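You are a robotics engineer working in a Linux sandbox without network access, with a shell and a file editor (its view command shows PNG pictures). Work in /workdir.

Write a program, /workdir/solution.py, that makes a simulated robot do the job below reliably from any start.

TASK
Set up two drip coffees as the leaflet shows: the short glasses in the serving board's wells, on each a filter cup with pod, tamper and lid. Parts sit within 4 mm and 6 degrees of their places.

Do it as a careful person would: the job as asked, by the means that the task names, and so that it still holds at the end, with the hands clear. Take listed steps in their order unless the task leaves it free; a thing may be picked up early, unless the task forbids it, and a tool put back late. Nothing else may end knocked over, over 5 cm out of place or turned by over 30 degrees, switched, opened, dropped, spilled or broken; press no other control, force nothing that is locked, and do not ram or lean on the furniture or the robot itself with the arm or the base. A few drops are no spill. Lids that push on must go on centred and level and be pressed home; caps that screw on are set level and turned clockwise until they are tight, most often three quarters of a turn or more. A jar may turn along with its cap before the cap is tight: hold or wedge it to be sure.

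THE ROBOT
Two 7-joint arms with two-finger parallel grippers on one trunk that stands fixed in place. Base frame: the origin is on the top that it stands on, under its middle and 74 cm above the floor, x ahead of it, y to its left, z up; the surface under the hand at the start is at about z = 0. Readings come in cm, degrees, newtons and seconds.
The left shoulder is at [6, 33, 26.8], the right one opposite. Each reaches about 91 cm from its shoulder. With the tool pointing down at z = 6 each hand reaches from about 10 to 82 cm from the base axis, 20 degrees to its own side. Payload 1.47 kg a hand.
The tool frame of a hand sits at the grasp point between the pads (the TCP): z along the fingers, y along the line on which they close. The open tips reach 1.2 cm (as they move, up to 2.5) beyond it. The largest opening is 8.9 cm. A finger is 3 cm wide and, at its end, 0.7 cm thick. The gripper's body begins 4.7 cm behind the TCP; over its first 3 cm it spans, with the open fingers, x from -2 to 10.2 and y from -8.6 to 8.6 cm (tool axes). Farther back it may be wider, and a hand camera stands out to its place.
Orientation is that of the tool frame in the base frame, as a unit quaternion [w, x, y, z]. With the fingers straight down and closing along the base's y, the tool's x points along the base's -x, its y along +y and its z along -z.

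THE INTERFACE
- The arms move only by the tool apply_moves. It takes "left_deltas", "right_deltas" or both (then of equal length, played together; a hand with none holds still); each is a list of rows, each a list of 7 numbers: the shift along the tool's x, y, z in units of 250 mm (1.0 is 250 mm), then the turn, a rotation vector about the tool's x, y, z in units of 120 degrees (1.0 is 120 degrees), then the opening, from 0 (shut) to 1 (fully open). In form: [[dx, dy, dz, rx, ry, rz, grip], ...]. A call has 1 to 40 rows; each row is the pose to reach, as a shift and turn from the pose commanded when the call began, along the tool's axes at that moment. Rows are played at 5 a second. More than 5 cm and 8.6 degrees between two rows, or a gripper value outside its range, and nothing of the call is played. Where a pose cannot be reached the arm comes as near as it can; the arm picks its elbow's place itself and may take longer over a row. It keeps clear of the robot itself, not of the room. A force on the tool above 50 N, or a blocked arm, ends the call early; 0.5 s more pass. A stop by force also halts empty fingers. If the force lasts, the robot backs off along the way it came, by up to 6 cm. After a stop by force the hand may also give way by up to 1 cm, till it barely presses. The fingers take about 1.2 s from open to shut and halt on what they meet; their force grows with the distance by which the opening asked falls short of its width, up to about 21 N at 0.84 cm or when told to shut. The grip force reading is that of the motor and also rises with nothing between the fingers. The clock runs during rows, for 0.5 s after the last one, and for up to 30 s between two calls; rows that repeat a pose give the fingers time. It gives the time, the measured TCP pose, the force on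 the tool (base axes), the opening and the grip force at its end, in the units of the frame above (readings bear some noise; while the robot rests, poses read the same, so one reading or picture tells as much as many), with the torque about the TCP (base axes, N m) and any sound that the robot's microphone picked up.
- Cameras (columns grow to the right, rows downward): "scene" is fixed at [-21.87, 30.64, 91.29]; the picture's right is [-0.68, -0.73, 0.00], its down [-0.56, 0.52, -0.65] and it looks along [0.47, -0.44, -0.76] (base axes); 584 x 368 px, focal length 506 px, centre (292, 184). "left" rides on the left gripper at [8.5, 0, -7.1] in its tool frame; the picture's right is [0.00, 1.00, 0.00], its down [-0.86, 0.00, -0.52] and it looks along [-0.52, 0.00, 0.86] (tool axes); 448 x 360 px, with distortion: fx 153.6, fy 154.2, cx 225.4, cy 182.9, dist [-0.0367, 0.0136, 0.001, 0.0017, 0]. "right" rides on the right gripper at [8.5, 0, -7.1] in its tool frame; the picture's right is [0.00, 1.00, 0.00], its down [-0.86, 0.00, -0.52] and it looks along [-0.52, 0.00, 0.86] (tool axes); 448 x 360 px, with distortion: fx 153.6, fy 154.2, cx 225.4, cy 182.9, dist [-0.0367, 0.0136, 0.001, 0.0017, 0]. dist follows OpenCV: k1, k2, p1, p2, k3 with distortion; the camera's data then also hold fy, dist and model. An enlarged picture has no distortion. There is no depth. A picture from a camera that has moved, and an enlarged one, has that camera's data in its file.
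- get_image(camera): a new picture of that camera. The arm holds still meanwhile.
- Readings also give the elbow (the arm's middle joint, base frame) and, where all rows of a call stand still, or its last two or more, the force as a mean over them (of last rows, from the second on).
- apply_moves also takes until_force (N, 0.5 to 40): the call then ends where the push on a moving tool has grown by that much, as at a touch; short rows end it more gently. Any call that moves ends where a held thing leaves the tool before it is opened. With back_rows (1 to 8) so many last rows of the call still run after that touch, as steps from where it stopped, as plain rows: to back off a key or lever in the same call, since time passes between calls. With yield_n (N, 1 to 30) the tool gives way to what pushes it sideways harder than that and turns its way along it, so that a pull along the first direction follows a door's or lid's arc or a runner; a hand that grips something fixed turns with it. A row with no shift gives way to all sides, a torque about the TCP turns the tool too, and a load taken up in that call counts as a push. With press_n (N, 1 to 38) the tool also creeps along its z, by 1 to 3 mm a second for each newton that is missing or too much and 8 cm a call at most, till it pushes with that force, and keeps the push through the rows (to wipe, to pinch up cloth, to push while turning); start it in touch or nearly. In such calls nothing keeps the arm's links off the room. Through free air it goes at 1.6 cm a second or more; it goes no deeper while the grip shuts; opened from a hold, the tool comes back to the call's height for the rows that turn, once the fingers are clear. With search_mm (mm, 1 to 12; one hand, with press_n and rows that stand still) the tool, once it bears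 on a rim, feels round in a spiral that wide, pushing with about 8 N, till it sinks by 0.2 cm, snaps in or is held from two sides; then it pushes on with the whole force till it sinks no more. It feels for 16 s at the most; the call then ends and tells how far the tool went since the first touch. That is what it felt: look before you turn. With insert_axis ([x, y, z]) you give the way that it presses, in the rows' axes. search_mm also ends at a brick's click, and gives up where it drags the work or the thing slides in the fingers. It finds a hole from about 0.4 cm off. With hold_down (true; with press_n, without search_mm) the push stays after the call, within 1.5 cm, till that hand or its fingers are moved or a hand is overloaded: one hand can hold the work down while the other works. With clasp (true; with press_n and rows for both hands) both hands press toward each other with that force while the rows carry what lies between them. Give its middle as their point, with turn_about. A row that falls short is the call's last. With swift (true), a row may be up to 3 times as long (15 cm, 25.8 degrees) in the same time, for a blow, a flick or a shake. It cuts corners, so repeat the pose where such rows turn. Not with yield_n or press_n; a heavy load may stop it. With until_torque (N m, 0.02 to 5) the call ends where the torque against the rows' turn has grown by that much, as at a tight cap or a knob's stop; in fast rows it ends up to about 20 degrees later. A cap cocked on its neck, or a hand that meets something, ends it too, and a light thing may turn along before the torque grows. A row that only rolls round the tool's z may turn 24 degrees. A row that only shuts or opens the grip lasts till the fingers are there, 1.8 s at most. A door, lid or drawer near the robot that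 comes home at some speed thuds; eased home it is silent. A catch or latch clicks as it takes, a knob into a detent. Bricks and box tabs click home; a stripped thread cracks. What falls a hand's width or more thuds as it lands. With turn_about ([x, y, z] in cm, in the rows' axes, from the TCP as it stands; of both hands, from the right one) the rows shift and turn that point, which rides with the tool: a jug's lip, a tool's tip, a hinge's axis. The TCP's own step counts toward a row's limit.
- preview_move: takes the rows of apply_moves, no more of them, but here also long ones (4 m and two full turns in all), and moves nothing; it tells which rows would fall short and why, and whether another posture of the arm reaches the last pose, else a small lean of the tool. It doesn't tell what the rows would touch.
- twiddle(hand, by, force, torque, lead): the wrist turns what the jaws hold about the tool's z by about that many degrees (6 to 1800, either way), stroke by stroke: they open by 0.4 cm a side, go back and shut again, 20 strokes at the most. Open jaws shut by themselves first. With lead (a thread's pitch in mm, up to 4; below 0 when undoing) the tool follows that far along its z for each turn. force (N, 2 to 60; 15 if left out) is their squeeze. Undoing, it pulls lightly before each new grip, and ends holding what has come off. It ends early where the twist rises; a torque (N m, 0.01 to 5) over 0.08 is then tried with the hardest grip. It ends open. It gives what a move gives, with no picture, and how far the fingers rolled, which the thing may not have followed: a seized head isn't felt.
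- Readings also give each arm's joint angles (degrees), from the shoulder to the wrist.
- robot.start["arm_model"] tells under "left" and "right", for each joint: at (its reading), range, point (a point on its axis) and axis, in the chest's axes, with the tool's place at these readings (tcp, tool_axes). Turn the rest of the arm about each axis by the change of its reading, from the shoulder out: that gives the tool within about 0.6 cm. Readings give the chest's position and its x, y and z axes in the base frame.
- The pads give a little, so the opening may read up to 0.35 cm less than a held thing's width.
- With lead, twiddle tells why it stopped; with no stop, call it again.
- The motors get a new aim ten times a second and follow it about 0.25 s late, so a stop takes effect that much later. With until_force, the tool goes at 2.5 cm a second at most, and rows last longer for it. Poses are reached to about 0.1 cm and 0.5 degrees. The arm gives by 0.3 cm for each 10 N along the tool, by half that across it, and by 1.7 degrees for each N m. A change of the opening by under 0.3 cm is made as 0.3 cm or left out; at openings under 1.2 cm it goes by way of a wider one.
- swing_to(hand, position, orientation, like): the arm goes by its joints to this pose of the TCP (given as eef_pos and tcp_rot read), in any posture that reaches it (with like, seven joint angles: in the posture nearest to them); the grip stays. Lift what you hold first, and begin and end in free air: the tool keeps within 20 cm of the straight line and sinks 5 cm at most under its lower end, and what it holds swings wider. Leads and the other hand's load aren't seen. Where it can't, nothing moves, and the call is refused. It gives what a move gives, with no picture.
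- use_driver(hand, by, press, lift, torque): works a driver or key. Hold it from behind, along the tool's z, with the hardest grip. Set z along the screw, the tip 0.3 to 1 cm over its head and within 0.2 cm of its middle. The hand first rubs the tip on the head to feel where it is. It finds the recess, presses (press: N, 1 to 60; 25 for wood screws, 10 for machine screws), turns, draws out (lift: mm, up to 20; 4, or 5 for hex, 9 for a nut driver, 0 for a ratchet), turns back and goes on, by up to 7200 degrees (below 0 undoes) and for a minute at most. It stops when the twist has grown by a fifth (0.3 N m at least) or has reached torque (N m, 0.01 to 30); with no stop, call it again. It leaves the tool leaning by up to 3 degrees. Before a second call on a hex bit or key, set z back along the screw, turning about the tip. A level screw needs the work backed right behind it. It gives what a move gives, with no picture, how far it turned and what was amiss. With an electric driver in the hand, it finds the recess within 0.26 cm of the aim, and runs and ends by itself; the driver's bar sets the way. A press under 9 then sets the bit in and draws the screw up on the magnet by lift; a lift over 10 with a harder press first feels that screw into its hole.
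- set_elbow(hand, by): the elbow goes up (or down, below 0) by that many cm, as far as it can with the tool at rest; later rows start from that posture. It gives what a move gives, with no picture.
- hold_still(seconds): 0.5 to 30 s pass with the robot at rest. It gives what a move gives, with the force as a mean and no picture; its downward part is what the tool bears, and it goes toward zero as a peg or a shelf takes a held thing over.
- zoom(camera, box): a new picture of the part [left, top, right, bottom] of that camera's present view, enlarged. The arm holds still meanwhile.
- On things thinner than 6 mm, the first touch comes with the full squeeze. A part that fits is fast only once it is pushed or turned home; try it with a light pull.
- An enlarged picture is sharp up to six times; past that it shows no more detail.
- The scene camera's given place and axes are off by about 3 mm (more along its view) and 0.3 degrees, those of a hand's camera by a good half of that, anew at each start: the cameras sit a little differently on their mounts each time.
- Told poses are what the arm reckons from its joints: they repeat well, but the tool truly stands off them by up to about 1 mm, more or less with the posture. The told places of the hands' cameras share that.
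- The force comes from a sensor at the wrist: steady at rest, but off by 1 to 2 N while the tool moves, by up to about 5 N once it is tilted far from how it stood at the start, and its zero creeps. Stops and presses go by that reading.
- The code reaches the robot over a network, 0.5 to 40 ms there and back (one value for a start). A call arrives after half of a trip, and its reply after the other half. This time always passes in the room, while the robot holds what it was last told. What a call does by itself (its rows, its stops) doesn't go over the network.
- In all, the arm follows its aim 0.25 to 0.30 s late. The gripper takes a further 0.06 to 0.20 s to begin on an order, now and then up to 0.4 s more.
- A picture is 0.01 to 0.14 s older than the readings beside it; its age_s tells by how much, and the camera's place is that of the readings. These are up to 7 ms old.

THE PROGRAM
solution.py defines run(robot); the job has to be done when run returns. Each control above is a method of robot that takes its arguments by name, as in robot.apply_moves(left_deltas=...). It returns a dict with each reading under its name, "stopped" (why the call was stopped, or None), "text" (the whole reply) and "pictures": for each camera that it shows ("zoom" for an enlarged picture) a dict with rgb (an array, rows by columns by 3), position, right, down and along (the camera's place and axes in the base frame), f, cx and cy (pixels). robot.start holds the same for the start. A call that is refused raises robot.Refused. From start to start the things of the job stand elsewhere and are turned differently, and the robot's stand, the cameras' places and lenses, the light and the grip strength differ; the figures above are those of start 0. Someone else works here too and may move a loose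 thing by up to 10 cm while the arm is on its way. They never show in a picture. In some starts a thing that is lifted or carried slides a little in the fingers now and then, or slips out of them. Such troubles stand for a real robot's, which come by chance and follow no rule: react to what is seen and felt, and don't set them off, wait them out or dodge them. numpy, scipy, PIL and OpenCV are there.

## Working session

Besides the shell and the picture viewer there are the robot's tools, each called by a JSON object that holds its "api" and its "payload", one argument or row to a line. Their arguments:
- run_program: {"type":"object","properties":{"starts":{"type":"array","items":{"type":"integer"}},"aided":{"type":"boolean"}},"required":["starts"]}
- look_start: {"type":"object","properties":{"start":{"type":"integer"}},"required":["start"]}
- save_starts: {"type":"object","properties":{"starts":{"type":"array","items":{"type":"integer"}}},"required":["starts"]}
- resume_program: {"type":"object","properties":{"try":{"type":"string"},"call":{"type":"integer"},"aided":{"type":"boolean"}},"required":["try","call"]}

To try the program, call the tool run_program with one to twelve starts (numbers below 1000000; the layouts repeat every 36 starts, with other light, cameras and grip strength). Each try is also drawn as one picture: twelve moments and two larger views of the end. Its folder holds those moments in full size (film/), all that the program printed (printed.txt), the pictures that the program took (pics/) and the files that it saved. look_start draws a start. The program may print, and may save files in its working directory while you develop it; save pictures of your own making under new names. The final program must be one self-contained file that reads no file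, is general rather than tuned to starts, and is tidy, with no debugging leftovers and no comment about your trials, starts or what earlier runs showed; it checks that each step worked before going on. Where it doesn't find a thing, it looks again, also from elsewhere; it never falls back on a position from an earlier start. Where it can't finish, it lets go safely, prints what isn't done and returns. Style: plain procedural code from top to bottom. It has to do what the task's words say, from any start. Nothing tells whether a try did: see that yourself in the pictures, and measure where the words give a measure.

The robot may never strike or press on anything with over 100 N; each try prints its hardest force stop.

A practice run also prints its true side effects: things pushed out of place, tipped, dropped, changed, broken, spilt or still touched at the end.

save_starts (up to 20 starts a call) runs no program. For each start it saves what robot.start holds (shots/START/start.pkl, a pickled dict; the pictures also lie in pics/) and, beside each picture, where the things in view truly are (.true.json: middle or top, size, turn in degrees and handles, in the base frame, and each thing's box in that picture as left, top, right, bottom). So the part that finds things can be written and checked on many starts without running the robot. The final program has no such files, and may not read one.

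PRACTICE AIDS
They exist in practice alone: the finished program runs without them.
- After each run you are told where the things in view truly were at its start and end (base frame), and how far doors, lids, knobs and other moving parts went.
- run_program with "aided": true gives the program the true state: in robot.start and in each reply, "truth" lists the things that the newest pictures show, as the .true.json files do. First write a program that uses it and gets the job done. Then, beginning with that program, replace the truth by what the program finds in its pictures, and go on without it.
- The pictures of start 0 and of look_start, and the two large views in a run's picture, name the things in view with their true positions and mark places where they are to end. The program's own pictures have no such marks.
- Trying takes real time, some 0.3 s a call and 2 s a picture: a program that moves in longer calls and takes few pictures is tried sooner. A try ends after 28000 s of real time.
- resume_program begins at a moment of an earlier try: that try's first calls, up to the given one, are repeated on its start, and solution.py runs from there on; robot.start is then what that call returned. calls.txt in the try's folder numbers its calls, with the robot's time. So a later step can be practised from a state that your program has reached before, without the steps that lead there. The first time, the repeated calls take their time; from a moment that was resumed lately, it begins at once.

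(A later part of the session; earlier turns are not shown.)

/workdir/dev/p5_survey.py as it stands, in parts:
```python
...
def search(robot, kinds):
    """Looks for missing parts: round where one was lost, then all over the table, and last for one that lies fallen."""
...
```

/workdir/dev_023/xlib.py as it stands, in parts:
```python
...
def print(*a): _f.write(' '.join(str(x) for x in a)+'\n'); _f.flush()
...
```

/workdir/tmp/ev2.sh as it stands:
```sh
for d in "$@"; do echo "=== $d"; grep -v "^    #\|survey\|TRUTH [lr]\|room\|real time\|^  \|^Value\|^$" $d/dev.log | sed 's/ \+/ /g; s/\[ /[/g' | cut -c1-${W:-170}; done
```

```bash
cd /workdir && for r in runs/024_*36 runs/024_*37 runs/024_*39; do echo == $r; bash tmp/ev2.sh $r | cut -c1-200 | head -70; done
```

```text
== runs/024_start36
=== runs/024_start36
[28.6] choose glass 1.42 right [12.2 1.6 0. ] 0 [80. -18. -0. 146. -0. 52. 57.]
[37.8] see glass pick pic 20 moved [0.19 0.05 0.38] lean 0.26 match 0.57 err [-0.1, -0.05, 0.38]t0
[47.9] DROP glass -41.99 [19.8 2.48 21.08]
[53.5] LOST [12.45 1.23 16.53] False
[53.5] TRUTH scene [('glass', [6.6, -4.2, 2.7], 86)]
[118.4] ODD [9. -4. 2.] 0.60
[134.7] FALLEN glass 3 0.22 [6.3 -4.6 86.2 57.9] 0.21 [7.2 -3.4 85.5 229.4] 0.17 [6.8 -3.7 35.1 218.9] 0.16 [6.5 -4.2 42.2 222.7]
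[134.7] ODD [9. 3. 2.] 0.30
[155.7] FALLEN glass 3 0.20 [6.4 -4. 86.3 229.7] 0.15 [5.8 -2.3 86.9 324.4] 0.15 [7.2 -3.2 29.7 232.5] 0.15 [6.9 -3.5 84.9 49.5]
[155.7] ODD [32. 11. 2.] 0.25
[168.6] FALLEN glass 3 0.14 [31.5 7. 85.8 5.8] 0.14 [31.9 7. 84.4 193.5] 0.12 [33.1 7.3 86. 192.7] 0.12 [33.2 7.2 86.2 4.9]
[168.6] ODD [4. -9. 2.] 0.24
[185.7] FALLEN glass 3 0.21 [6.2 -4. 85.8 230.2] 0.19 [5.6 -4.8 86.2 230.4] 0.19 [5.3 -5.2 85.2 56.7] 0.19 [6.2 -4. 85.9 57. ]
[185.7] choose glass 3.49 right [16.87 -18.14 0. ] 12 [54. -47. -0. 164. 0. 76. 1.]
[192.3] see glass pick pic 83 moved [0.2 0.22 0.32] lean 0.39 match 0.54 err [0.04, 0.04, 0.32]t0
[202.8] DROP glass -39.96 [22.86 -13.44 18.93]
[208.5] LOST [16.91 -18.26 16.6 ] False
[208.5] TRUTH scene [('glass', [6.6, -4.2, 2.7], 86), ('pod', [20.2, -10.0, 0.8], 0), ('glass', [22.5, -22.6, 2.8], 86)]
[289.2] ODD [23. -23. 2.] 1.08
[303.8] FALLEN glass 3 0.50 [22.4 -22.6 84.2 265.7] 0.40 [22.5 -22.7 89.4 80.7] 0.35 [22.5 -22.1 40.7 269.9] 0.34 [22.4 -23.3 45. 81.5]
[303.8] choose glass 19.92 right [22.71 -18.73 2.42] 12 [39. -22. -93. 171. 29. 67. -153.]
[314.1] see glass pick pic 139 moved [0.02 -0.28 0.1 ] lean 85.78 match 0.33 err [0.0, -0.29, 0.01]t86
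[396.6] ODD [22. -23. 2.] 1.16
[410.9] FALLEN glass 3 0.50 [21.5 -22.5 85.9 264.5] 0.41 [21.9 -22.7 89.9 80.1] 0.35 [21.5 -24. 87.8 265.4] 0.34 [21.7 -22.1 44. 266.6]
[410.9] choose glass 70.48 right [21.91 -18.67 2.43] -90 [31. -33. -4. 166. 4. 63. 31.]
[418.3] see glass pick pic 194 moved [0.23 0.02 0.35] lean 86.48 match 0.30 err [-0.0, 0.07, 0.32]t86
[494.2] ODD [22. -22. 2.] 1.17
[508.1] FALLEN glass 3 0.51 [21.7 -22.6 85.1 265. ] 0.42 [21.8 -22.8 91.7 78.7] 0.37 [21.5 -23.6 87.4 265.1] 0.35 [21.8 -22.2 50.5 264.7]
[508.1] choose glass 71.17 left [21.99 -18.75 2.42] -90 [72. 28. -2. 100. 15. 53. 56.]
[519.5] see glass pick pic 249 moved [0.04 0.19 0.03] lean 86.29 match 0.33 err [-0.09, 0.16, 0.01]t86
[530.3] RELAY [44.19 -0.8 2.44] [0.98 0.2 0.07] 9.85
[535.5] lowered, short by 0.12 off [0.03 -0.04]
[609.5] ODD [48. 1. 2.] 0.66
[622.2] FALLEN glass 3 0.48 [47.9 0.3 88.7 11.6] 0.40 [48.1 0.4 89.6 186.2] 0.37 [48. 0.5 67.2 18.2] 0.37 [47.4 0.2 51.5 13.4]
[622.2] choose glass 69.23 left [44.1 -0.5 2.8] 65 [34. 38. -3. 86. 16. 77. -143.]
[636.7] see glass pick pic 304 moved [0.05 0.09 -0.2 ] lean 86.74 match 0.27 err [-0.04, 0.05, 0.02]t86
[700.6] ODD [47. 0. 2.] 1.18
[713.9] FALLEN glass 3 0.54 [48. 0.4 88.4 13.2] 0.41 [47.9 0.4 92.8 192.1] 0.35 [47.5 0.3 53.7 11. ] 0.32 [48.3 0.5 53.7 188.8]
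[713.9] choose glass 69.45 left [44.2 -0.51 2.76] -90 [38. 20. 1. 111. -3. 49. -36.]
[726.9] see glass pick pic 360 moved [0.15 0.06 -0.31] lean 86.60 match 0.32 err [0.15, 0.09, -0.12]t86
[735.0] RELAY [44.19 -0.8 2.44] [0.98 0.2 0.07] 9.18
[739.7] lowered, short by 0.39 off [0.04 0.04]
[806.1] ODD [47. -1. 2.] 1.17
[819.4] FALLEN glass 3 0.50 [48.5 -1.1 89.1 9.9] 0.41 [48.5 -0.9 89.2 192.8] 0.37 [47.9 -1.1 48.3 11.3] 0.33 [49.2 -0.8 72.5 12.5]
[819.4] choose glass 69.19 left [44.63 -1.73 2.85] -90 [39. 20. -0. 112. 1. 46. -43.]
[833.1] see glass pick pic 416 moved [0.16 0.11 -0.39] lean 86.50 match 0.33 err [0.22, -0.0, -0.1]t86
[840.9] RELAY [44.19 -0.8 2.44] [0.98 0.2 0.07] 9.18
[845.6] lowered, short by 0.37 off [0. -0.03]
[912.9] ODD [47. -1. 2.] 1.18
[927.6] FALLEN glass 3 0.50 [48.3 -0.4 88.5 11.2] 0.40 [48.3 -0.3 93.1 190.6] 0.38 [47.9 -0.5 50.6 11.1] 0.36 [47.7 -0.6 46.4 10.5]
[927.6] choose glass 69.42 left [44.48 -1.17 2.77] -90 [38. 18. -0. 115. 2. 43. -42.]
[942.2] see glass pick pic 472 moved [0.21 0.04 -0.32] lean 86.26 match 0.35 err [0.21, 0.04, -0.1]t86
[950.1] RELAY [44.19 -0.8 2.44] [0.98 0.2 0.07] 9.18
[954.9] lowered, short by 0.33 off [0.03 -0.08]
[1022.0] ODD [47. 0. 2.] 1.17
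[1037.1] FALLEN glass 3 0.52 [48.3 -0.1 89.4 12.8] 0.49 [48.2 -0.1 85.8 12.6] 0.41 [48.4 -0. 89.7 194. ] 0.37 [47.7 -0.2 48.8 12.4]
[1037.1] choose glass 69.07 left [44.48 -0.98 2.9 ] -90 [38. 21. 0. 109. -3. 51. -37.]
[1051.5] see glass pick pic 528 moved [0.15 0.17 -0.45] lean 86.46 match 0.30 err [0.24, 0.08, -0.11]t86
[1059.4] RELAY [44.19 -0.8 2.44] [0.98 0.2 0.07] 9.18
[1064.0] lowered, short by 0.44 off [0.01 -0.01]
[1131.5] ODD [47. -2. 2.] 1.16
[1147.0] FALLEN glass 3 0.46 [48.6 -1.6 88.1 10.6] 0.40 [48.6 -1.6 91.4 188.2] 0.33 [48.1 -1.8 49.3 12.7] 0.29 [49.3 -1.6 49.7 192. ]
[1147.0] choose glass 69.51 left [44.72 -2.3 2.71] -90 [39. 20. -0. 112. 1. 44. -41.]
[1161.2] see glass pick pic 584 moved [0.25 0.04 -0.24] lean 86.48 match 0.33 err [0.2, 0.02, -0.09]t86
[1169.2] RELAY [44.19 -0.8 2.44] [0.98 0.2 0.07] 9.18
[1174.2] lowered, short by 0.23 off [0.06 -0.07]
[1242.7] ODD [47. 0. 2.] 1.17
[1258.2] FALLEN glass 3 0.50 [48.2 0. 88.9 11.9] 0.40 [48.2 0.2 92.8 190.9] 0.36 [47.7 -0. 49.3 11.9] 0.32 [49. 0.3 73.8 14.1]
[1258.2] choose glass 69.30 left [44.42 -0.75 2.83] -90 [38. 21. 1. 109. -4. 52. -37.]
== runs/024_start37
=== runs/024_start37
[45.4] choose glass 1.00 right [44.99 -45.41 0. ] 0 [-18. -7. -0. 135. 0. 51. -3.]
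[53.3] see glass pick pic 33 moved [-0.08 0.05 0.02] lean 0.39 match 0.52 err [0.02, -0.22, 0.02]t0
[63.8] DROP glass 44.37 [44.96 -35.44 22.94]
[69.4] LOST [44.7 -45.42 16.67] False
[69.4] TRUTH scene [('glass', [27.0, -49.6, 2.8], 86), ('glass', [33.9, -31.3, 2.8], 86)]
[115.3] NOROUTE left [0. -45. 0. 128. -0. 96. 0.] [-100. -72. 0. 150. 0. 90. 0.] [2.86 0.96]
[120.8] ODD [34. -31. 2.] 0.93
[135.0] FALLEN glass 3 0.53 [33.8 -31.4 85.9 118.8] 0.46 [33.3 -30.5 86. 118.3] 0.42 [33.6 -31.4 86. 291.7] 0.35 [34.2 -31.8 85.9 302.7]
[135.0] choose glass 12.27 left [35.72 -34.81 2.44] 24 [88. 46. -22. 119. 1. -44. 19.]
[148.0] see glass pick pic 76 moved [0.16 0.1 -0.24] lean 86.08 match 0.36 err [0.05, -0.04, -0.33]t86
[155.6] see glass check_grip pic 77 moved [0.15 0.04 -0.17] lean 86.61 match 0.35 err [0.1, 0.06, -0.27]t87
[155.6] grip [2.72 -0.15 6.81] tilt 24.00
[160.5] see well set_in pic 78 moved [-0.05 0.2 -0.02] lean 0.32 match 0.90 err [-0.02, 0.23, -0.02]t0
[163.9] see glass check_grip pic 79 moved [0.05 -0.1 0.1 ] lean 1.24 match 0.36 err [0.07, 0.15, -0.02]t1
[163.9] grip [2.78 -0.13 6.67] tilt 24.00
[170.1] lowered, short by 0.06 off [0.01 -0. ]
[175.0] see glass look_into_stack pic 80 moved [-0.14 0.16 -0.08] lean 0.54 match 0.73 err [-0.1, 0.24, -0.1]t0
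[175.0] NUDGE glass [-0.14 0.16] leeway 0.16 lean 0.54
[183.2] see glass check_grip pic 81 moved [0.1 -0.22 0.11] lean 1.18 match 0.32 err [0.12, -0.08, 0.05]t0
[183.2] grip [2.95 -0.07 6.47] tilt 24.00
[186.0] lowered, short by 0.08 off [0.08 -0.06]
[190.3] see glass look_into_stack pic 82 moved [-0.15 0.2 -0.04] lean 0.59 match 0.74 err [-0.11, 0.18, -0.06]t0
[190.3] NUDGE glass [-0.15 0.2 ] leeway 0.16 lean 0.59
[198.6] see glass check_grip pic 83 moved [0.05 -0.13 -0.03] lean 0.38 match 0.32 err [-0.01, 0.11, -0.05]t0
[198.6] grip [2.91 -0.09 6.64] tilt 24.00
[201.5] lowered, short by 0.02 off [0. -0.03]
[205.6] see glass look_into_stack pic 84 moved [-0.11 0.14 -0.05] lean 0.54 match 0.75 err [-0.07, 0.21, -0.07]t0
[205.6] PLACED glass rel [0. 0. 0.] abs [-0.11 0.14] lean 0.54
[250.5] NOROUTE left [0. -44. -0. 129. -0. 96. -0.] [-100. -72. 0. 150. 0. 90. 0.] [2.94 0.96]
[256.0] ODD [28. -49. 2.] 0.63
[271.7] FALLEN glass 3 0.28 [28.2 -50. 86.1 181.7] 0.28 [26.6 -49.9 87.6 352.9] 0.28 [26.6 -49.9 87.7 352.8] 0.22 [27.7 -50.3 40.9 196.3]
[271.7] choose glass 31.24 right [32.07 -49.84 2.44] -75 [-43. -38. -7. 175. 9. 38. 124.]
[281.1] see glass pick pic 127 moved [-1.3 0.32 0.05] lean 85.86 match 0.28 err [-0.12, 0.15, -0.03]t86
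[325.9] NOROUTE left [0. -45. -0. 128. 0. 96. 0.] [-100. -72. 0. 150. 0. 90. 0.] [2.99 0.96]
[330.6] ODD [29. -49. 2.] 0.76
[346.1] FALLEN glass 3 0.34 [26.8 -49.9 86.1 180. ] 0.28 [28.1 -50. 85.1 181.8] 0.28 [26.6 -50. 88.1 351.9] 0.27 [26.5 -50. 87.1 351.6]
[346.1] choose glass 36.65 right [30.74 -49.93 2.44] -75 [-46. -36. -9. 172. 11. 44. 120.]
[355.1] see glass pick pic 169 moved [-0.03 0.29 0.13] lean 86.14 match 0.36 err [-0.18, 0.08, 0.03]t86
[361.9] see glass check_grip pic 170 moved [0.02 0.04 0.06] lean 86.77 match 0.44 err [-0.17, 0.17, 0.05]t87
[361.9] grip [-6.79 0.05 2.96] tilt -75.00
[372.5] RELAY [52. -52. 0.] [0. 0. 1.] 9.09
[373.9] see glass check_grip pic 171 moved [0.07 0.04 0.03] lean 0.89 match 0.49 err [0.11, -0.04, 0.11]t1
[373.9] grip [-6.76 0.12 2.98] tilt -75.00
[378.0] lowered, short by 0.17 off [0.06 0.07]
[380.7] choose glass 0.98 right [52. -52. 0.] 0 [-22. 9. 0. 117. 0. 54. 0.]
[387.4] see glass pick pic 173 moved [-0.04 0.03 0.02] lean 0.23 match 0.53 err [0.06, -0.24, 0.02]t0
[397.9] DROP glass 42.58 [50.49 -46.13 19.94]
[403.5] LOST [51.84 -52.11 16.73] False
[403.5] TRUTH scene [('glass', [61.2, -56.0, 2.8], 86)]
[452.8] NOROUTE left [0. -45. 0. 129. -0. 96. 0.] [-100. -72. 0. 150. 0. 90. 0.] [3.03 0.96]
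[458.1] ODD [61. -56. 2.] 1.10
[474.7] FALLEN glass 3 0.56 [61.2 -56.2 86.2 318.4] 0.44 [61.9 -56.9 86. 316.2] 0.44 [61.3 -56.1 86.1 130.3] 0.44 [61.3 -56.1 86.1 130.3]
[474.7] choose glass 28.57 right [58.28 -53.57 2.46] -75 [-24. 50. -0. 62. 0. 80. 18.]
[480.4] see glass pick pic 215 moved [-0.01 -0.06 0. ] lean 85.86 match 0.40 err [-0.03, -0.23, -0.05]t86
[487.1] see glass check_grip pic 216 moved [-0.01 -0.08 0.06] lean 86.51 match 0.45 err [0.01, -0.25, 0.03]t86
[487.1] grip [-6.73 0.08 2.94] tilt -75.00
[494.7] RELAY [52. -52. 0.] [0. 0. 1.] 9.08
[496.1] see glass check_grip pic 217 moved [-0.05 0.55 0.03] lean 3.76 match 0.54 err [0.13, -0.04, 0.11]t4
[496.1] grip [-6.55 0.09 3.46] tilt -71.09
[499.8] lowered, short by 0.19 off [0.04 0.06]
[502.5] choose glass 0.98 right [52. -52. 0.] 0 [-22. 9. 0. 117. 0. 54. 0.]
[509.0] see glass pick pic 219 moved [-0.03 0.01 0.02] lean 0.29 match 0.53 err [0.02, -0.19, 0.02]t0
[515.4] see glass check_grip pic 220 moved [-0.02 -0.18 0.03] lean 0.22 match 0.50 err [0.06, -0.25, 0.06]t0
[515.4] grip [0.05 0.18 7.27] tilt 0.00
[517.9] see well set_in pic 221 moved [0.15 -0.11 0.16] lean 0.10 match 0.89 err [0.12, -0.18, 0.16]t0
[521.5] see glass check_grip pic 222 moved [0.01 0.02 0.03] lean 0.40 match 0.50 err [0.13, -0.17, 0.07]t0
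[521.5] grip [0.07 0.16 7.23] tilt 0.00
[528.2] lowered, short by -0.09 off [0.05 -0.03]
[532.6] see glass look_into_stack pic 223 moved [-0. -0.03 -0.12] lean 0.07 match 0.78 err [0.08, -0.1, 0.04]t0
== runs/024_start39
=== runs/024_start39
[53.9] choose glass 1.02 right [37.45 -32.7 0. ] 0 [1. -26. -0. 153. -0. 54. 1.]
[61.0] see glass pick pic 37 moved [-0.06 0.03 0.01] lean 0.52 match 0.46 err [0.14, -0.05, 0.01]t0
[71.2] DROP glass -30.88 [35.86 -29.23 21.86]
[76.9] LOST [37.33 -32.83 16.6 ] False
[76.9] TRUTH scene [('glass', [28.4, -28.2, 2.7], 87), ('tamper', [25.7, -30.8, 1.5], 0)]
[140.5] ODD [30. -28. 2.] 0.90
[154.2] FALLEN glass 3 0.38 [28.3 -28.1 86.1 148.8] 0.32 [29.3 -28.7 86.1 152.3] 0.29 [28.3 -27.8 87.9 335.2] 0.24 [29.4 -28.5 28. 134.5]
[154.2] choose glass 1.16 left [13.3 -9.88 0. ] 0 [80. -2. -0. 130. 0. 52. 20.]
[167.9] see glass pick pic 79 moved [0.02 -0.06 0.19] lean 0.41 match 0.53 err [0.21, -0.18, 0.19]t0
[178.4] DROP glass -19.34 [17.69 -7.91 22.13]
[183.3] LOST [13.39 -9.9 16.5 ] False
[183.3] TRUTH scene [('glass', [7.3, -17.2, 2.8], 86), ('glass', [28.4, -28.2, 2.7], 87), ('pod', [18.5, -18.5, 0.8], 0)]
[236.6] ODD [5. -18. 2.] 0.88
[255.4] FALLEN glass 3 0.54 [7.3 -17.4 86. 196.4] 0.51 [7.1 -17.5 85.5 194.2] 0.37 [6.8 -17.4 86.3 26.1] 0.34 [7.7 -16.3 32.6 155.2]
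[255.4] choose glass 73.30 right [11.02 -16.3 2.43] -90 [88. -24. 3. 161. -3. 72. 165.]
[268.8] see glass pick pic 124 moved [0.04 0.12 0.13] lean 86.41 match 0.32 err [0.02, -0.06, 0.01]t86
[275.2] REFUSED 250 swing_to {'hand': 'right', 'position': [15.506368857855161, -4.987826327147516, 15.932801115695824], 'orientation': [0.060095976304314375, 0.931704165
[275.2] SWINGFAIL right [84. -24. 7. 161. -2. 72. 163.] [14. -7. -1. 148. 2. 34. -142.] [-0.34 -0.32]
[275.2] REFUSED 251 swing_to {'hand': 'right', 'position': [31.159090069913667, -17.43741743117871, 15.932801115695852], 'orientation': [0.06009597630431453, 0.9317041657
[275.2] SWINGFAIL right [84. -24. 7. 161. -2. 72. 163.] [14. -7. -1. 148. 2. 34. -142.] [-0.34 -0.32]
[275.2] REFUSED 252 swing_to {'hand': 'right', 'position': [24.65438665604683, -9.550918181912223, 18.93280111569584], 'orientation': [0.060095976304314326, 0.93170416575
[275.2] SWINGFAIL right [84. -24. 7. 161. -2. 72. 163.] [14. -7. -1. 148. 2. 34. -142.] [-0.34 -0.32]
[275.2] REFUSED 253 swing_to {'hand': 'right', 'position': [20.54874147356942, -4.937863968671142, 16.46650025329906], 'orientation': [0.07631873622438617, 0.813573245277
[275.2] SWINGFAIL right [84. -24. 7. 161. -2. 72. 163.] [71. 1. -1. 138. 4. 37. -144.] [-0.34 -0.32]
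[275.2] REFUSED 254 swing_to {'hand': 'right', 'position': [9.577743852310963, -10.289238670029832, 19.466500253299003], 'orientation': [0.07631873622438683, 0.8135732452
[275.2] SWINGFAIL right [84. -24. 7. 161. -2. 72. 163.] [71. 1. -1. 138. 4. 37. -144.] [-0.34 -0.32]
[275.2] REFUSED 255 swing_to {'hand': 'right', 'position': [15.739138950010425, -4.661721819005265, 27.999999999998494], 'orientation': [0.00016687785207430804, -0.267860
[275.2] SWINGFAIL right [84. -24. 7. 161. -2. 72. 163.] [71. 1. -1. 138. 4. 37. -144.] [-0.34 -0.32]
[275.2] REFUSED 256 swing_to {'hand': 'right', 'position': [23.33272946388442, -11.212621879163102, 18.93280111569584], 'orientation': [0.06009597630431406, 0.93170416575
[275.2] SWINGFAIL right [84. -24. 7. 161. -2. 72. 163.] [14. -7. -1. 148. 2. 34. -142.] [-0.34 -0.32]
[287.2] RELAY [42.26 -27.48 2.43] [0.45 0.89 0.07] 9.97
[292.6] lowered, short by -0.00 off [-0.03 -0.01]
[361.6] ODD [28. -28. 2.] 0.88
[378.5] FALLEN glass 3 0.42 [28.4 -28.1 86.1 148.1] 0.31 [28.4 -28. 86.8 334.2] 0.27 [27.7 -29.9 86.6 35.1] 0.25 [25.4 -28.8 86. 243.8]
[378.5] choose glass 35.85 left [31.73 -30.2 2.44] -75 [73. 31. -0. 99. -9. 41. -132.]
[391.3] see glass pick pic 169 moved [-0.32 0.03 0.16] lean 86.34 match 0.39 err [-0.3, 0.07, 0.15]t87
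[397.7] see glass check_grip pic 170 moved [0.02 0.05 0.19] lean 86.51 match 0.48 err [-0.26, 0.02, 0.18]t86
[397.7] grip [-6.79 0.05 2.82] tilt -75.00
[403.0] SWINGFAIL left [64. 28. -1. 78. 21. 80. -120.] [54. 65. -2. 54. 72. 96. -122.] [2.94 1.5 ]
[403.0] LOST [25.59 -23. 24.08] False
[403.0] TRUTH scene [('glass', [47.8, -26.1, 2.8], 86), ('glass', [40.1, -22.2, 2.7], 86), ('pod', [18.5, -18.5, 0.8], 0)]
[468.7] ODD [40. -22. 2.] 1.06
[482.8] FALLEN glass 3 0.45 [40.1 -22.4 86.1 325.2] 0.43 [40.6 -22.4 86.6 138. ] 0.43 [41.9 -23.3 89.2 330.6] 0.34 [41. -22.8 48.7 327.4]
[482.8] choose glass 15.82 right [36.94 -20.14 2.44] 46 [11. 21. -11. 116. 24. 80. -156.]
[493.2] see glass pick pic 219 moved [0.04 -0.06 0.04] lean 81.59 match 0.34 err [0.05, -0.2, 0.36]t86
[500.6] see glass check_grip pic 220 moved [-0.12 0.1 0.1 ] lean 87.09 match 0.30 err [-0.12, -0.08, 0.07]t87
[500.6] grip [5.22 0.01 5.18] tilt 46.00
[505.5] see well set_in pic 221 moved [0. 0. 0.] lean 0.00 match 0.00 err [-0.47, -0.25, 0.0]t0
[505.5] EXC Traceback (most recent call last):
```

```bash
cd /workdir && for r in runs/024_*43 runs/024_*46 runs/024_*47 runs/024_*48; do W=130 bash tmp/ev2.sh $r | grep -v "see well\|look_into\| grip \[\|NOROUTE\|lowered\|ODD\|PLACED\|NUDGE" | head -46; done
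```

```text
=== runs/024_start43
[26.9] choose glass 1.00 right [37.08 -32.7 0. ] 0 [1. -27. -0. 153. -0. 54. 1.]
[33.8] see glass pick pic 20 moved [-0. -0.08 0. ] lean 0.54 match 0.53 err [-0.19, -0.22, 0.0]t0
[44.0] DROP glass 32.70 [37.68 -32.83 18.22]
[49.4] LOST [37.03 -32.63 16.58] False
[49.4] TRUTH scene [('glass', [44.3, -38.0, 3.3], 73), ('pod', [25.2, -32.6, 0.8], 0), ('glass', [33.8, -43.6, 3.9], 0)]
[131.3] FALLEN glass 3 0.39 [44.2 -38.2 66.4 326. ] 0.36 [44.6 -38.4 61.4 322.9] 0.33 [44. -38. 50. 321.8] 0.33 [45.3 -38.9 43.1 3
[131.3] choose glass 1.01 right [33.82 -43.58 0. ] 0 [-21. -31. -0. 155. -0. 55. 2.]
[139.4] see glass pick pic 70 moved [-0.08 0.04 -0.04] lean 0.53 match 0.58 err [-0.31, -0.06, -0.04]t0
[150.3] DROP glass -38.87 [34.3 -39.91 20.86]
[155.5] LOST [33.49 -43.68 16.93] False
[155.5] TRUTH scene [('glass', [44.3, -38.0, 3.3], 73), ('glass', [30.0, -29.0, 2.8], 86)]
[218.7] FALLEN glass 3 0.50 [29.8 -29.2 87.6 113.3] 0.42 [29.7 -29.1 87.8 291.6] 0.37 [30.1 -29.4 45. 113.3] 0.36 [29.9 -29.2 51.1
[218.7] choose glass 13.81 left [31.39 -32.82 2.65] 46 [80. 30. -13. 123. -12. -15. 17.]
[230.7] see glass pick pic 115 moved [0.32 0.36 -0.19] lean 86.46 match 0.29 err [0.14, 0.09, -0.09]t86
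[302.4] FALLEN glass 3 0.49 [29.9 -29.3 87.4 113.2] 0.42 [29.7 -29.2 88.2 290.5] 0.37 [30.1 -29.4 45.5 113.4] 0.35 [29.7 -28.6 50.
[302.4] choose glass 15.85 right [31.41 -32.84 2.62] 46 [17. -22. 33. 167. -32. 55. 138.]
[308.5] see glass pick pic 164 moved [-0.06 0.37 -0.29] lean 86.51 match 0.29 err [-0.24, 0.09, -0.23]t86
[376.9] FALLEN glass 3 0.49 [29.8 -29.2 86.5 113.6] 0.43 [29.8 -29.1 87.9 291.6] 0.38 [29.5 -28.2 85.5 285.4] 0.35 [30.2 -29.6 35.
[376.9] choose glass 30.01 left [31.34 -32.72 2.5 ] 46 [80. 30. -14. 123. -15. -13. 19.]
[388.0] see glass pick pic 213 moved [0.38 0.26 0.02] lean 86.49 match 0.30 err [0.16, 0.11, -0.04]t86
[396.0] see glass check_grip pic 214 moved [0.18 -0.04 0.02] lean 87.41 match 0.29 err [0.15, 0.14, 0.03]t87
[396.0] see glass check_grip pic 215 moved [0.12 0.38 -0.08] lean 74.42 match 0.31 err [0.1, 0.41, 0.81]t87
[400.2] EXC Traceback (most recent call last):
=== runs/024_start46
[44.5] choose glass 1.00 right [48.96 -28.42 0. ] 0 [6. -3. -0. 131. -0. 52. -1.]
[54.7] see glass pick pic 34 moved [0.02 0.04 0.14] lean 0.59 match 0.53 err [0.07, 0.09, 0.14]t0
[66.2] DROP glass 31.95 [45.66 -26.58 19.56]
[72.3] LOST [49.05 -28.42 16.36] False
[72.3] TRUTH scene [('glass', [56.8, -37.7, 2.8], 86), ('pod', [38.2, -27.8, 0.8], 0), ('lid', [45.2, -18.0, 1.5], 0)]
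[162.2] FALLEN glass 3 0.59 [56.9 -37.5 86. 315.7] 0.45 [57.2 -37.7 85.8 126.4] 0.42 [57.5 -38.3 85.9 314.8] 0.36 [56.7 -37.5 44.7
[162.2] choose glass 1.01 right [38.11 16.85 0. ] 0 [57. 27. 0. 91. -0. 62. -3.]
[172.9] see glass pick pic 88 moved [-0.01 -0.02 0.24] lean 1.20 match 0.10 err [8.03, -5.92, 0.24]t0
[252.3] FALLEN glass 3 0.59 [56.9 -37.4 86.3 315. ] 0.46 [57.2 -37.7 84.7 125.7] 0.42 [57.4 -38.2 85.9 313.8] 0.36 [57. -37.9 47. 
[252.3] choose glass 1.18 right [30.21 22.81 0. ] 0 [67. 30. 0. 87. -0. 64. 29.]
[261.6] see glass pick pic 141 moved [0.11 0.08 0.18] lean 0.58 match 0.49 err [-0.06, 0.12, 0.18]t0
[271.8] DROP glass 44.01 [33.13 19.33 17.69]
[277.4] LOST [30.13 22.74 16.55] False
[277.4] TRUTH scene [('glass', [45.7, 11.6, 2.7], 86), ('cup', [22.3, 15.7, 2.9], 0), ('glass', [56.8, -37.7, 2.8], 86)]
[364.3] FALLEN glass 3 0.34 [45.6 11.5 86. 347.2] 0.30 [46. 11.4 87.4 175. ] 0.23 [46.4 11.1 40.7 183.8] 0.22 [46.3 8. 86.5 79.2]
[364.3] choose glass 72.83 left [41.77 12.41 2.44] -90 [29. 3. -3. 137. 15. 35. 90.]
[373.5] see glass pick pic 192 moved [-0.06 0.06 -0.22] lean 87.04 match 0.31 err [-0.23, -0.16, -0.27]t86
[383.8] RELAY [46.02 36.65 2.44] [0.51 0.86 0.07] 9.98
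[473.5] FALLEN glass 3 0.50 [48.4 40.1 86.1 58.1] 0.43 [48.2 40.2 86.4 232.1] 0.35 [48.1 39.5 47.9 59.1] 0.33 [48.7 40.7 46. 242.7
[473.5] choose glass 28.01 left [46.3 36.83 2.43] -65 [-13. 20. -6. 114. 15. 65. 31.]
[480.4] see glass pick pic 244 moved [-0.26 -0.37 -0.14] lean 86.39 match 0.47 err [-0.34, -0.12, -0.27]t86
[488.5] LOST [49.81 42.45 9.16] False
[488.5] TRUTH scene [('glass', [49.3, 41.9, 2.8], 86), ('glass', [56.8, -37.7, 2.8], 86)]
[568.9] FALLEN glass 3 0.52 [49.3 42.1 85.7 57.5] 0.40 [49.1 42.2 87. 234.6] 0.34 [49.1 41.4 49.4 58.6] 0.33 [49.7 42.6 46. 243.3]
[568.9] choose glass 28.68 left [47.21 38.78 2.44] -75 [-15. 16. -2. 117. 7. 57. 37.]
[574.7] see glass pick pic 296 moved [-0.19 -0.36 -0.18] lean 86.29 match 0.40 err [-0.29, -0.13, -0.28]t86
[581.1] see glass check_grip pic 297 moved [-0. 0.07 -0.3 ] lean 86.60 match 0.48 err [-0.36, -0.09, -0.33]t87
[589.6] RELAY [48. 56. 0.] [0. 0. 1.] 9.35
[591.0] see glass check_grip pic 298 moved [-0.03 0.06 -0.04] lean 1.59 match 0.59 err [0.2, -0.24, -0.29]t2
[678.1] FALLEN glass 3 0.56 [56.9 -37.5 86.3 314.6] 0.43 [57.4 -38.3 85.9 313.3] 0.41 [56.7 -37.9 88.9 141.1] 0.36 [57.4 -38.2 36.
[678.1] choose glass 1.07 left [47.54 56.3 0. ] 0 [-29. 5. -0. 121. -0. 53. 8.]
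[687.2] see glass pick pic 352 moved [-0.12 -0.19 -0.38] lean 0.35 match 0.56 err [-0.24, -0.06, -0.38]t0
[693.5] see glass check_grip pic 353 moved [-0.1 0.17 -0.34] lean 0.17 match 0.58 err [-0.23, -0.01, -0.42]t0
[701.5] see glass check_grip pic 355 moved [0.01 -0.05 0.05] lean 0.19 match 0.59 err [0.0, 0.22, -0.39]t0
[720.1] see glass check_grip pic 357 moved [0.08 -0.11 0.02] lean 0.51 match 0.61 err [0.02, 0.25, -0.42]t0
[727.4] choose glass 11.59 right [54.14 -34.68 2.46] 46 [-14. 53. -4. 63. 21. 100. -155.]
[738.3] see glass pick pic 359 moved [-0.02 -0.1 0.19] lean 86.34 match 0.36 err [0.06, 0.15, 0.1]t86
[745.4] see glass check_grip pic 360 moved [0.06 -0.09 0.15] lean 86.70 match 0.32 err [0.06, 0.09, 0.12]t86
[750.4] EXC Traceback (most recent call last):
=== runs/024_start47
[26.3] choose glass 1.06 right [63.18 -46.27 0. ] 0 [-13. 26. -0. 93. -0. 61. 2.]
[34.0] see glass pick pic 20 moved [-0.13 -0.03 -0.19] lean 0.39 match 0.55 err [-0.33, -0.21, -0.19]t0
[44.4] DROP glass -19.78 [57.44 -41.44 20.63]
[50.0] LOST [62.91 -46.29 16.75] False
[50.0] TRUTH scene [('glass', [65.6, -38.1, 2.8], 86), ('pod', [54.5, -40.7, 0.8], 0)]
[128.0] FALLEN glass 3 0.47 [65.4 -38.2 86.1 19.3] 0.37 [65.6 -38. 91.4 190.5] 0.33 [66.4 -38.1 45.7 202.8] 0.33 [65.1 -38.5 38. 2
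[128.0] choose glass 2.21 left [12.16 -12. 0. ] 0 [82. 1. 0. 126. 0. 52. 37.]
[142.1] see glass pick pic 66 moved [-0.07 0.21 -0.31] lean 0.37 match 0.57 err [0.18, 0.15, -0.31]t0
[152.9] DROP glass -34.56 [11.64 -12.42 19.44]
[158.5] LOST [11.89 -11.8 16.44] False
[158.5] TRUTH scene [('glass', [-0.3, -13.2, 2.8], 86), ('glass', [65.6, -38.1, 2.8], 86)]
[243.1] FALLEN glass 3 0.50 [-0.2 -13.5 86. 182.7] 0.50 [-0.2 -13.5 86. 182.9] 0.40 [-0.2 -13.4 86.4 6.4] 0.35 [-0.2 -13.4 32. 178
[243.1] choose glass 35.42 right [3.68 -13.32 2.44] -75 [119. -41. 8. 173. -7. 51. -52.]
[258.3] see glass pick pic 111 moved [0.15 0.42 -0.07] lean 85.65 match 0.45 err [0.25, 0.05, -0.13]t86
[264.9] see glass check_grip pic 112 moved [0.02 0.22 -0.1 ] lean 86.20 match 0.55 err [0.26, 0.08, -0.15]t86
[279.9] RELAY [36. 36. 0.] [0. 0. 1.] 8.14
[281.2] see glass check_grip pic 113 moved [0.01 0.03 0.06] lean 0.13 match 0.62 err [0.2, -0.05, -0.21]t0
[374.7] FALLEN glass 3 0.52 [65.4 -38.2 85.9 19.7] 0.39 [65.7 -37.9 88.3 192.1] 0.34 [65.3 -38.3 43.9 23.4] 0.32 [66.4 -38. 41.9 2
[374.7] choose glass 1.01 left [35.74 35.98 0. ] 0 [-6. -30. -0. 155. 0. 55. 2.]
[386.6] see glass pick pic 158 moved [-0.19 0.02 -0.29] lean 0.40 match 0.56 err [0.01, 0.21, -0.29]t0
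[393.1] see glass check_grip pic 159 moved [-0.03 0.19 -0.35] lean 0.13 match 0.54 err [0.01, 0.18, -0.32]t0
[401.7] see glass check_grip pic 161 moved [0.03 -0.03 0. ] lean 0.80 match 0.57 err [0.21, 0.01, -0.33]t1
[413.2] choose glass 28.57 right [61.78 -39.52 2.43] -75 [-3. 49. 0. 65. -2. 78. -23.]
[425.5] see glass pick pic 163 moved [-0.05 -0.16 -0.08] lean 86.09 match 0.48 err [-0.19, -0.31, -0.19]t86
[432.9] see glass check_grip pic 164 moved [-0.01 0. -0.17] lean 86.73 match 0.57 err [-0.13, -0.29, -0.1]t87
[440.8] RELAY [36. 36. 0.] [0. 0. 1.] 8.20
[442.3] see glass check_grip pic 165 moved [-0. -0.02 -0. ] lean 1.59 match 0.61 err [0.24, -0.07, -0.21]t2
[449.9] choose glass 1.20 left [36. 36. 0.] 0 [-6. -29. -0. 155. 0. 54. 2.]
[462.6] see glass pick pic 167 moved [-0.23 0.03 -0.3 ] lean 0.32 match 0.56 err [-0.04, 0.15, -0.3]t0
[469.1] see glass check_grip pic 168 moved [0.03 0.17 -0.34] lean 0.16 match 0.52 err [-0.09, 0.23, -0.35]t0
[475.8] see glass check_grip pic 170 moved [0.01 -0.05 -0.03] lean 0.53 match 0.56 err [0.26, -0.06, -0.34]t0
[486.0] choose cup 0.04 left [22.93 -0.52 0. ] 0 [63. -9. -0. 145. 0. 44. 3.]
[491.4] see cup pick pic 173 moved [-0.16 0.23 -0.34] lean 0.61 match 0.82 err [0.22, 0.16, -0.34]t0
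[501.5] DROP cup -58.77 [24.87 -6.75 17.31]
[507.2] LOST [22.8 -0.64 12.7 ] False
[507.2] TRUTH scene [('cup', [20.0, -1.0, 2.9], 0), ('pod', [16.4, 10.2, 0.8], 0)]
[513.4] choose cup 0.02 left [20.18 -1.05 0. ] 0 [67. -10. -0. 146. 0. 44. -0.]
[518.4] see cup pick pic 181 moved [-0.14 0.15 -0.33] lean 0.61 match 0.83 err [0.22, 0.06, -0.33]t0
[528.7] DROP cup 63.70 [24.96 -2.6 12.66]
[535.0] LOST [20.18 -0.89 12.63] False
[535.0] TRUTH scene [('cup', [21.8, -4.0, 2.9], 0), ('pod', [16.4, 10.2, 0.8], 0)]
[541.2] choose cup 0.06 left [21.99 -3.99 0. ] 0 [67. -4. -0. 140. 0. 44. 7.]
[546.1] see cup pick pic 187 moved [-0.14 0.16 -0.29] lean 0.56 match 0.82 err [0.23, 0.08, -0.29]t0
[552.1] see cup check_grip pic 188 moved [0.14 0.19 -0.41] lean 0.57 match 0.67 err [0.17, 0.15, -0.35]t0
[553.6] see glass set_in pic 189 moved [0. -0.01 -0.29] lean 0.38 match 0.78 err [0.21, 0.09, -0.29]t0
=== runs/024_start48
[40.2] choose glass 1.02 left [17.12 -5.66 0. ] 0 [74. -8. -0. 137. -0. 51. -1.]
[52.1] see glass pick pic 35 moved [0. 0.17 -0.27] lean 0.30 match 0.54 err [0.13, 0.08, -0.27]t0
[61.9] DROP glass 26.83 [21.56 -9.31 21.41]
[66.8] LOST [16.99 -5.9 16.57] False
[66.8] TRUTH scene [('glass', [10.5, -9.7, 2.8], 86)]
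[149.8] FALLEN glass 3 0.49 [10.3 -9.7 85.6 198.1] 0.42 [10.4 -9.9 92.8 15.7] 0.41 [10.2 -9.6 92.7 22.5] 0.34 [11.1 -9.4 38.2 195.
[149.8] choose glass 1.92 right [45.89 -57.53 0. ] 0 [-32. 4. 0. 123. -0. 53. -2.]
[160.5] see glass pick pic 85 moved [0.01 -0.05 0.2 ] lean 0.29 match 0.55 err [-0.13, 0.17, 0.2]t0
[170.2] DROP glass 44.11 [43.69 -55.27 22.62]
[175.3] LOST [45.79 -57.53 16.56] False
[175.3] TRUTH scene [('glass', [10.5, -9.7, 2.8], 86), ('glass', [51.6, -63.7, 2.8], 86), ('pod', [37.3, -50.3, 0.8], 0), ('tamper
[245.3] FALLEN glass 3 0.50 [51.5 -63.7 87.1 312.5] 0.38 [51.8 -63.5 88.7 130. ] 0.35 [51.7 -63.8 44.2 313.4] 0.31 [52.1 -64.1 48.
[245.3] choose glass 27.59 right [48.91 -60.82 2.58] -65 [-37. 49. -1. 66. 7. 87. 8.]
[252.3] see glass pick pic 129 moved [0.12 0.14 0.23] lean 86.50 match 0.46 err [0.03, 0.12, 0.24]t86
[259.5] see glass check_grip pic 130 moved [0.1 -0.02 0.14] lean 86.28 match 0.57 err [0.04, 0.13, 0.25]t86
[269.1] RELAY [60. 24. 0.] [0. 0. 1.] 5.83
[270.5] see glass check_grip pic 131 moved [0.05 0.1 -0.06] lean 1.63 match 0.71 err [-0.2, -0.07, -0.09]t1
[349.5] FALLEN glass 3 0.52 [10.3 -9.7 86.2 198.2] 0.45 [10.3 -9.6 93. 19.8] 0.35 [9.8 -9.9 43.9 19.5] 0.35 [9.8 -9.9 44. 19.4]
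[349.5] choose glass 1.02 left [60.18 24.25 0. ] 0 [9. 18. -0. 104. -0. 58. 2.]
[361.8] see glass pick pic 177 moved [-0.22 0.03 -0.32] lean 0.18 match 0.48 err [-0.06, 0.08, -0.32]t0
[368.0] see glass check_grip pic 178 moved [0.04 0.12 -0.37] lean 0.08 match 0.48 err [-0.01, 0.12, -0.33]t0
[375.1] see glass check_grip pic 180 moved [0.03 -0.03 0.02] lean 0.32 match 0.52 err [0.14, 0.07, -0.25]t0
[385.7] choose glass 73.04 left [14. -8.48 2.45] -90 [84. -0. -1. 140. 5. 35. 8.]
[390.8] see glass pick pic 182 moved [0.24 0.05 -0.19] lean 86.40 match 0.39 err [0.05, 0.03, -0.3]t86
[404.9] RELAY [41.13 25.37 2.43] [0.74 0.67 0.07] 10.84
[412.5] choose glass 19.95 left [41.13 25.37 2.43] 24 [-4. 43. -11. 91. 31. 106. -160.]
[422.6] see glass pick pic 183 moved [0.02 -0.39 -0.27] lean 86.09 match 0.31 err [-0.17, -0.19, -0.37]t86
[429.8] see glass check_grip pic 184 moved [0.1 -0.01 -0.09] lean 86.60 match 0.33 err [-0.14, -0.27, -0.19]t87
[440.6] see glass check_grip pic 186 moved [-0.01 0.08 0.08] lean 1.31 match 0.39 err [-0.13, -0.02, -0.17]t1
[459.0] see glass check_grip pic 188 moved [-0.13 0.16 0.48] lean 6.29 match 0.33 err [-0.14, -0.38, 0.24]t0
[473.5] see glass check_grip pic 190 moved [-0.11 0.07 0.42] lean 5.84 match 0.38 err [-0.14, -0.38, 0.04]t0
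[487.9] see glass check_grip pic 192 moved [-0.01 0.27 0.19] lean 1.07 match 0.33 err [0.0, 0.1, -0.07]t0
[502.5] see glass check_grip pic 194 moved [-0.04 0.5 0.73] lean 5.17 match 0.37 err [-0.11, 0.05, 0.43]t1
[508.7] choose cup 0.02 left [18.92 10.24 0. ] 0 [60. -35. -0. 166. -0. 49. 0.]
[517.9] see cup pick pic 197 moved [-0.06 0.22 -0.25] lean 0.72 match 0.85 err [0.1, 0.1, -0.25]t0
[528.1] DROP cup 51.46 [22.22 7.56 12.74]
[534.2] LOST [18.98 10.48 12.62] False
[534.2] TRUTH scene [('cup', [22.1, 9.6, 2.9], 0), ('pod', [29.5, 5.7, 0.8], 0)]
[545.9] choose cup 0.04 left [22.01 9.53 0. ] 0 [56. -29. -0. 162. -0. 47. 3.]
[555.6] see cup pick pic 203 moved [-0.12 0.13 -0.23] lean 0.74 match 0.84 err [0.08, 0.06, -0.23]t0
[565.7] DROP cup -55.59 [21.6 3.01 17.69]
[571.6] LOST [22.1 9.72 12.56] False
[571.6] TRUTH scene [('cup', [12.8, 5.1, 2.9], 0), ('pod', [29.5, 5.7, 0.8], 0)]
[583.9] choose cup 0.30 right [15.95 -57.23 0. ] 0 [-68. -35. 0. 166. -0. 49. -0.]
[591.6] see cup pick pic 209 moved [0.03 -0.09 0.21] lean 0.80 match 0.77 err [0.02, 0.2, 0.21]t0
```

```bash
cd /workdir && cat > tmp/tl.py <<'E'
import glob,re,collections
C=collections.Counter(); M=collections.defaultdict(list)
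for f in sorted(glob.glob('runs/01[5-9]*/dev.log')+glob.glob('runs/02[0-3]*/dev.log')):
    cur=None
    for l in open(f):
        m=re.search(r'choose (\w+) \S+ \w+ \[.*?\] (-?\d+) ',l)
        if m: cur=(m[1],int(m[2])); C[cur]+=1
        m=re.search(r'see (\w+) (\w+) pic.*match (\S+)',l)
        if m and cur: M[cur+(m[2],)].append(float(m[3]))
for k in sorted(C): print(k,C[k],{w:(min(M[k+(w,)]),sorted(M[k+(w,)])[len(M[k+(w,)])//2]) for w in ('pick','check_grip','set_in','look_into_stack') if M[k+(w,)]})
E
python3 tmp/tl.py; grep -h "pick pic.*t[6-9][0-9]$\|pick pic.*t1[0-9][0-9]$" runs/024*/dev.log | sed 's/ \+/ /g' | awk '{for(i=1;i<=NF;i++) if($i=="match") print $(i+1), $(i+3),$(i+4),$(i+5)}' | sort | head -24 | tr '\n' ';'; grep -A8 "314.1\]" runs/024_start36/dev.log | cut -c1-220
```

```text
('cup', -125) 1 {'check_grip': (0.49, 0.5)}
('cup', -86) 2 {'check_grip': (0.58, 0.63)}
('cup', -75) 2 {'check_grip': (0.6, 0.67)}
('cup', -35) 1 {'pick': (0.67, 0.67), 'check_grip': (0.72, 0.72), 'set_in': (0.67, 0.67), 'look_into_stack': (0.75, 0.75)}
('cup', -24) 8 {'pick': (0.72, 0.75), 'check_grip': (0.63, 0.72), 'set_in': (0.63, 0.73), 'look_into_stack': (0.73, 0.74)}
('cup', -12) 11 {'pick': (0.74, 0.77), 'check_grip': (0.56, 0.65), 'set_in': (0.66, 0.74), 'look_into_stack': (0.65, 0.72)}
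('cup', 0) 101 {'pick': (0.07, 0.79), 'check_grip': (0.53, 0.62), 'set_in': (0.64, 0.75), 'look_into_stack': (0.7, 0.78)}
('cup', 12) 4 {'pick': (0.77, 0.78), 'check_grip': (0.56, 0.58), 'set_in': (0.64, 0.79), 'look_into_stack': (0.75, 0.75)}
('cup', 24) 11 {'pick': (0.64, 0.71), 'check_grip': (0.49, 0.54), 'set_in': (0.67, 0.81), 'look_into_stack': (0.73, 0.76)}
('cup', 46) 4 {'check_grip': (0.33, 0.37), 'set_in': (0.62, 0.64)}
('cup', 125) 3 {}
('glass', -104) 1 {'check_grip': (0.33, 0.35)}
('glass', -75) 3 {'pick': (0.38, 0.44), 'check_grip': (0.45, 0.53)}
('glass', -65) 1 {'check_grip': (0.45, 0.57)}
('glass', -35) 1 {'pick': (0.73, 0.73), 'check_grip': (0.67, 0.72), 'set_in': (0.89, 0.89), 'look_into_stack': (0.7, 0.7)}
('glass', -24) 8 {'pick': (0.54, 0.62), 'check_grip': (0.52, 0.6), 'set_in': (0.64, 0.84), 'look_into_stack': (0.72, 0.74)}
('glass', -12) 1 {'pick': (0.57, 0.57), 'check_grip': (0.54, 0.55), 'set_in': (0.67, 0.91)}
('glass', 0) 142 {'pick': (0.06, 0.5), 'check_grip': (0.34, 0.5), 'set_in': (0.65, 0.89), 'look_into_stack': (0.75, 0.78)}
('glass', 12) 11 {'pick': (0.1, 0.5), 'check_grip': (0.44, 0.47), 'set_in': (0.65, 0.89), 'look_into_stack': (0.76, 0.78)}
('glass', 24) 12 {'pick': (0.39, 0.48), 'check_grip': (0.31, 0.39), 'set_in': (0.62, 0.88), 'look_into_stack': (0.74, 0.82)}
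('glass', 46) 5 {'pick': (0.27, 0.32), 'check_grip': (0.24, 0.29)}
('lid', -24) 1 {}
('lid', -12) 1 {'pick': (0.71, 0.71), 'check_grip': (0.57, 0.62), 'set_in': (0.71, 0.75)}
('lid', 0) 127 {'pick': (0.65, 0.71), 'check_grip': (0.5, 0.55), 'set_in': (0.43, 0.72), 'look_into_stack': (0.65, 0.75)}
('lid', 24) 2 {}
('pod', -24) 1 {'pick': (0.66, 0.66), 'check_grip': (0.57, 0.59)}
('pod', -12) 8 {'pick': (0.6, 0.68), 'check_grip': (0.58, 0.65), 'set_in': (0.69, 0.77), 'look_into_stack': (0.85, 0.85)}
('pod', 0) 112 {'pick': (0.13, 0.69), 'check_grip': (0.52, 0.66), 'set_in': (0.58, 0.74), 'look_into_stack': (0.69, 0.86)}
('pod', 12) 11 {'pick': (0.59, 0.71), 'check_grip': (0.55, 0.61), 'set_in': (0.67, 0.75), 'look_into_stack': (0.78, 0.84)}
('pod', 24) 1 {'pick': (0.71, 0.71), 'check_grip': (0.6, 0.67)}
('tamper', -46) 1 {'pick': (0.67, 0.67), 'check_grip': (0.57, 0.59)}
('tamper', -35) 6 {'pick': (0.72, 0.78), 'check_grip': (0.53, 0.59)}
('tamper', -24) 1 {'pick': (0.75, 0.75), 'check_grip': (0.6, 0.63)}
('tamper', -12) 4 {'pick': (0.7, 0.72), 'check_grip': (0.45, 0.54), 'set_in': (0.73, 0.74), 'look_into_stack': (0.68, 0.77)}
('tamper', 0) 111 {'pick': (0.08, 0.72), 'check_grip': (0.39, 0.56), 'set_in': (0.62, 0.74), 'look_into_stack': (0.64, 0.76)}
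('tamper', 12) 6 {'pick': (0.67, 0.76), 'check_grip': (0.33, 0.6), 'set_in': (0.71, 0.77), 'look_into_stack': (0.74, 0.74)}
('tamper', 24) 4 {'pick': (0.71, 0.74), 'check_grip': (0.37, 0.56)}
0.15 [-0.16, -0.28, 0.21]t86;0.17 [0.04, -0.27, 0.21]t86;0.19 [0.55, -0.44, 0.42]t86;0.23 [-0.01, -0.24, 0.28]t86;0.24 [-0.08, 0.03, 0.01]t86;0.25 [-0.15, -0.38, 0.03]t86;0.26 [-0.11, -0.11, 0.15]t86;0.27 [-0.04, 0.05, 0.02]t86;0.28 [-0.11, -0.0, 0.3]t86;0.28 [-0.12, 0.15, -0.03]t86;0.29 [-0.24, 0.09, -0.23]t86;0.29 [0.14, 0.09, -0.09]t86;0.30 [-0.0, 0.07, 0.32]t86;0.30 [0.16, 0.11, -0.04]t86;0.30 [0.24, 0.08, -0.11]t86;0.31 [-0.17, -0.19, -0.37]t86;0.31 [-0.21, 0.37, 0.17]t86;0.31 [-0.23, -0.16, -0.27]t86;0.32 [0.02, -0.06, 0.01]t86;0.32 [0.15, 0.09, -0.12]t86;0.33 [-0.09, 0.16, 0.01]t86;0.33 [0.0, -0.29, 0.01]t86;0.33 [0.2, 0.02, -0.09]t86;0.33 [0.22, -0.0, -0.1]t86;[ 314.1]   see glass pick pic 139 moved [ 0.02 -0.28  0.1 ] lean 85.78 match 0.33 err [0.0, -0.29, 0.01]t86
    #277 apply r [22.17, -26.09, 7.63] q[50, -26, -106, 170, 25, 61, -152] F[-0.9, -0.5, 1.1] op8.44 0.0N  
    #278 apply r [22.16, -26.0, 7.8] q[50, -26, -106, 170, 25, 62, -152] F[0.2, 0.4, 8.5] op0.0 22.1N  
    #279 apply r [22.17, -26.02, 7.81] q[50, -26, -107, 170, 25, 62, -152] F[-0.9, -0.4, 0.9] op8.35 0.1N  
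    #280 apply r [22.11, -26.05, 9.07] q[40, -24, -95, 171, 27, 65, -152] F[-0.9, -0.6, 0.6] op8.35 0.2N  
    #281 swing r [27.93, -40.85, 20.39] q[0, -34, -47, 150, 14, 81, -76] F[-0.7, -0.3, 1.0] op8.35 0.0N  
    #282 swing r [24.38, -48.38, 38.02] q[-39, -45, -1, 129, -1, 96, 1] F[-0.8, -0.2, 0.5] op8.39 0.1N  
    #283 swing l [37.3, 30.17, 35.7] q[5, -37, 0, 130, 0, 81, 0] F[-0.1, 0.2, 0.1] op8.88 0.0N  
    #284 swing l [30.42, 3.87, 33.01] q[51, -29, -1, 131, -1, 66, 0] F[0.6, 0.7, 0.4] op8.88 0.0N  
```

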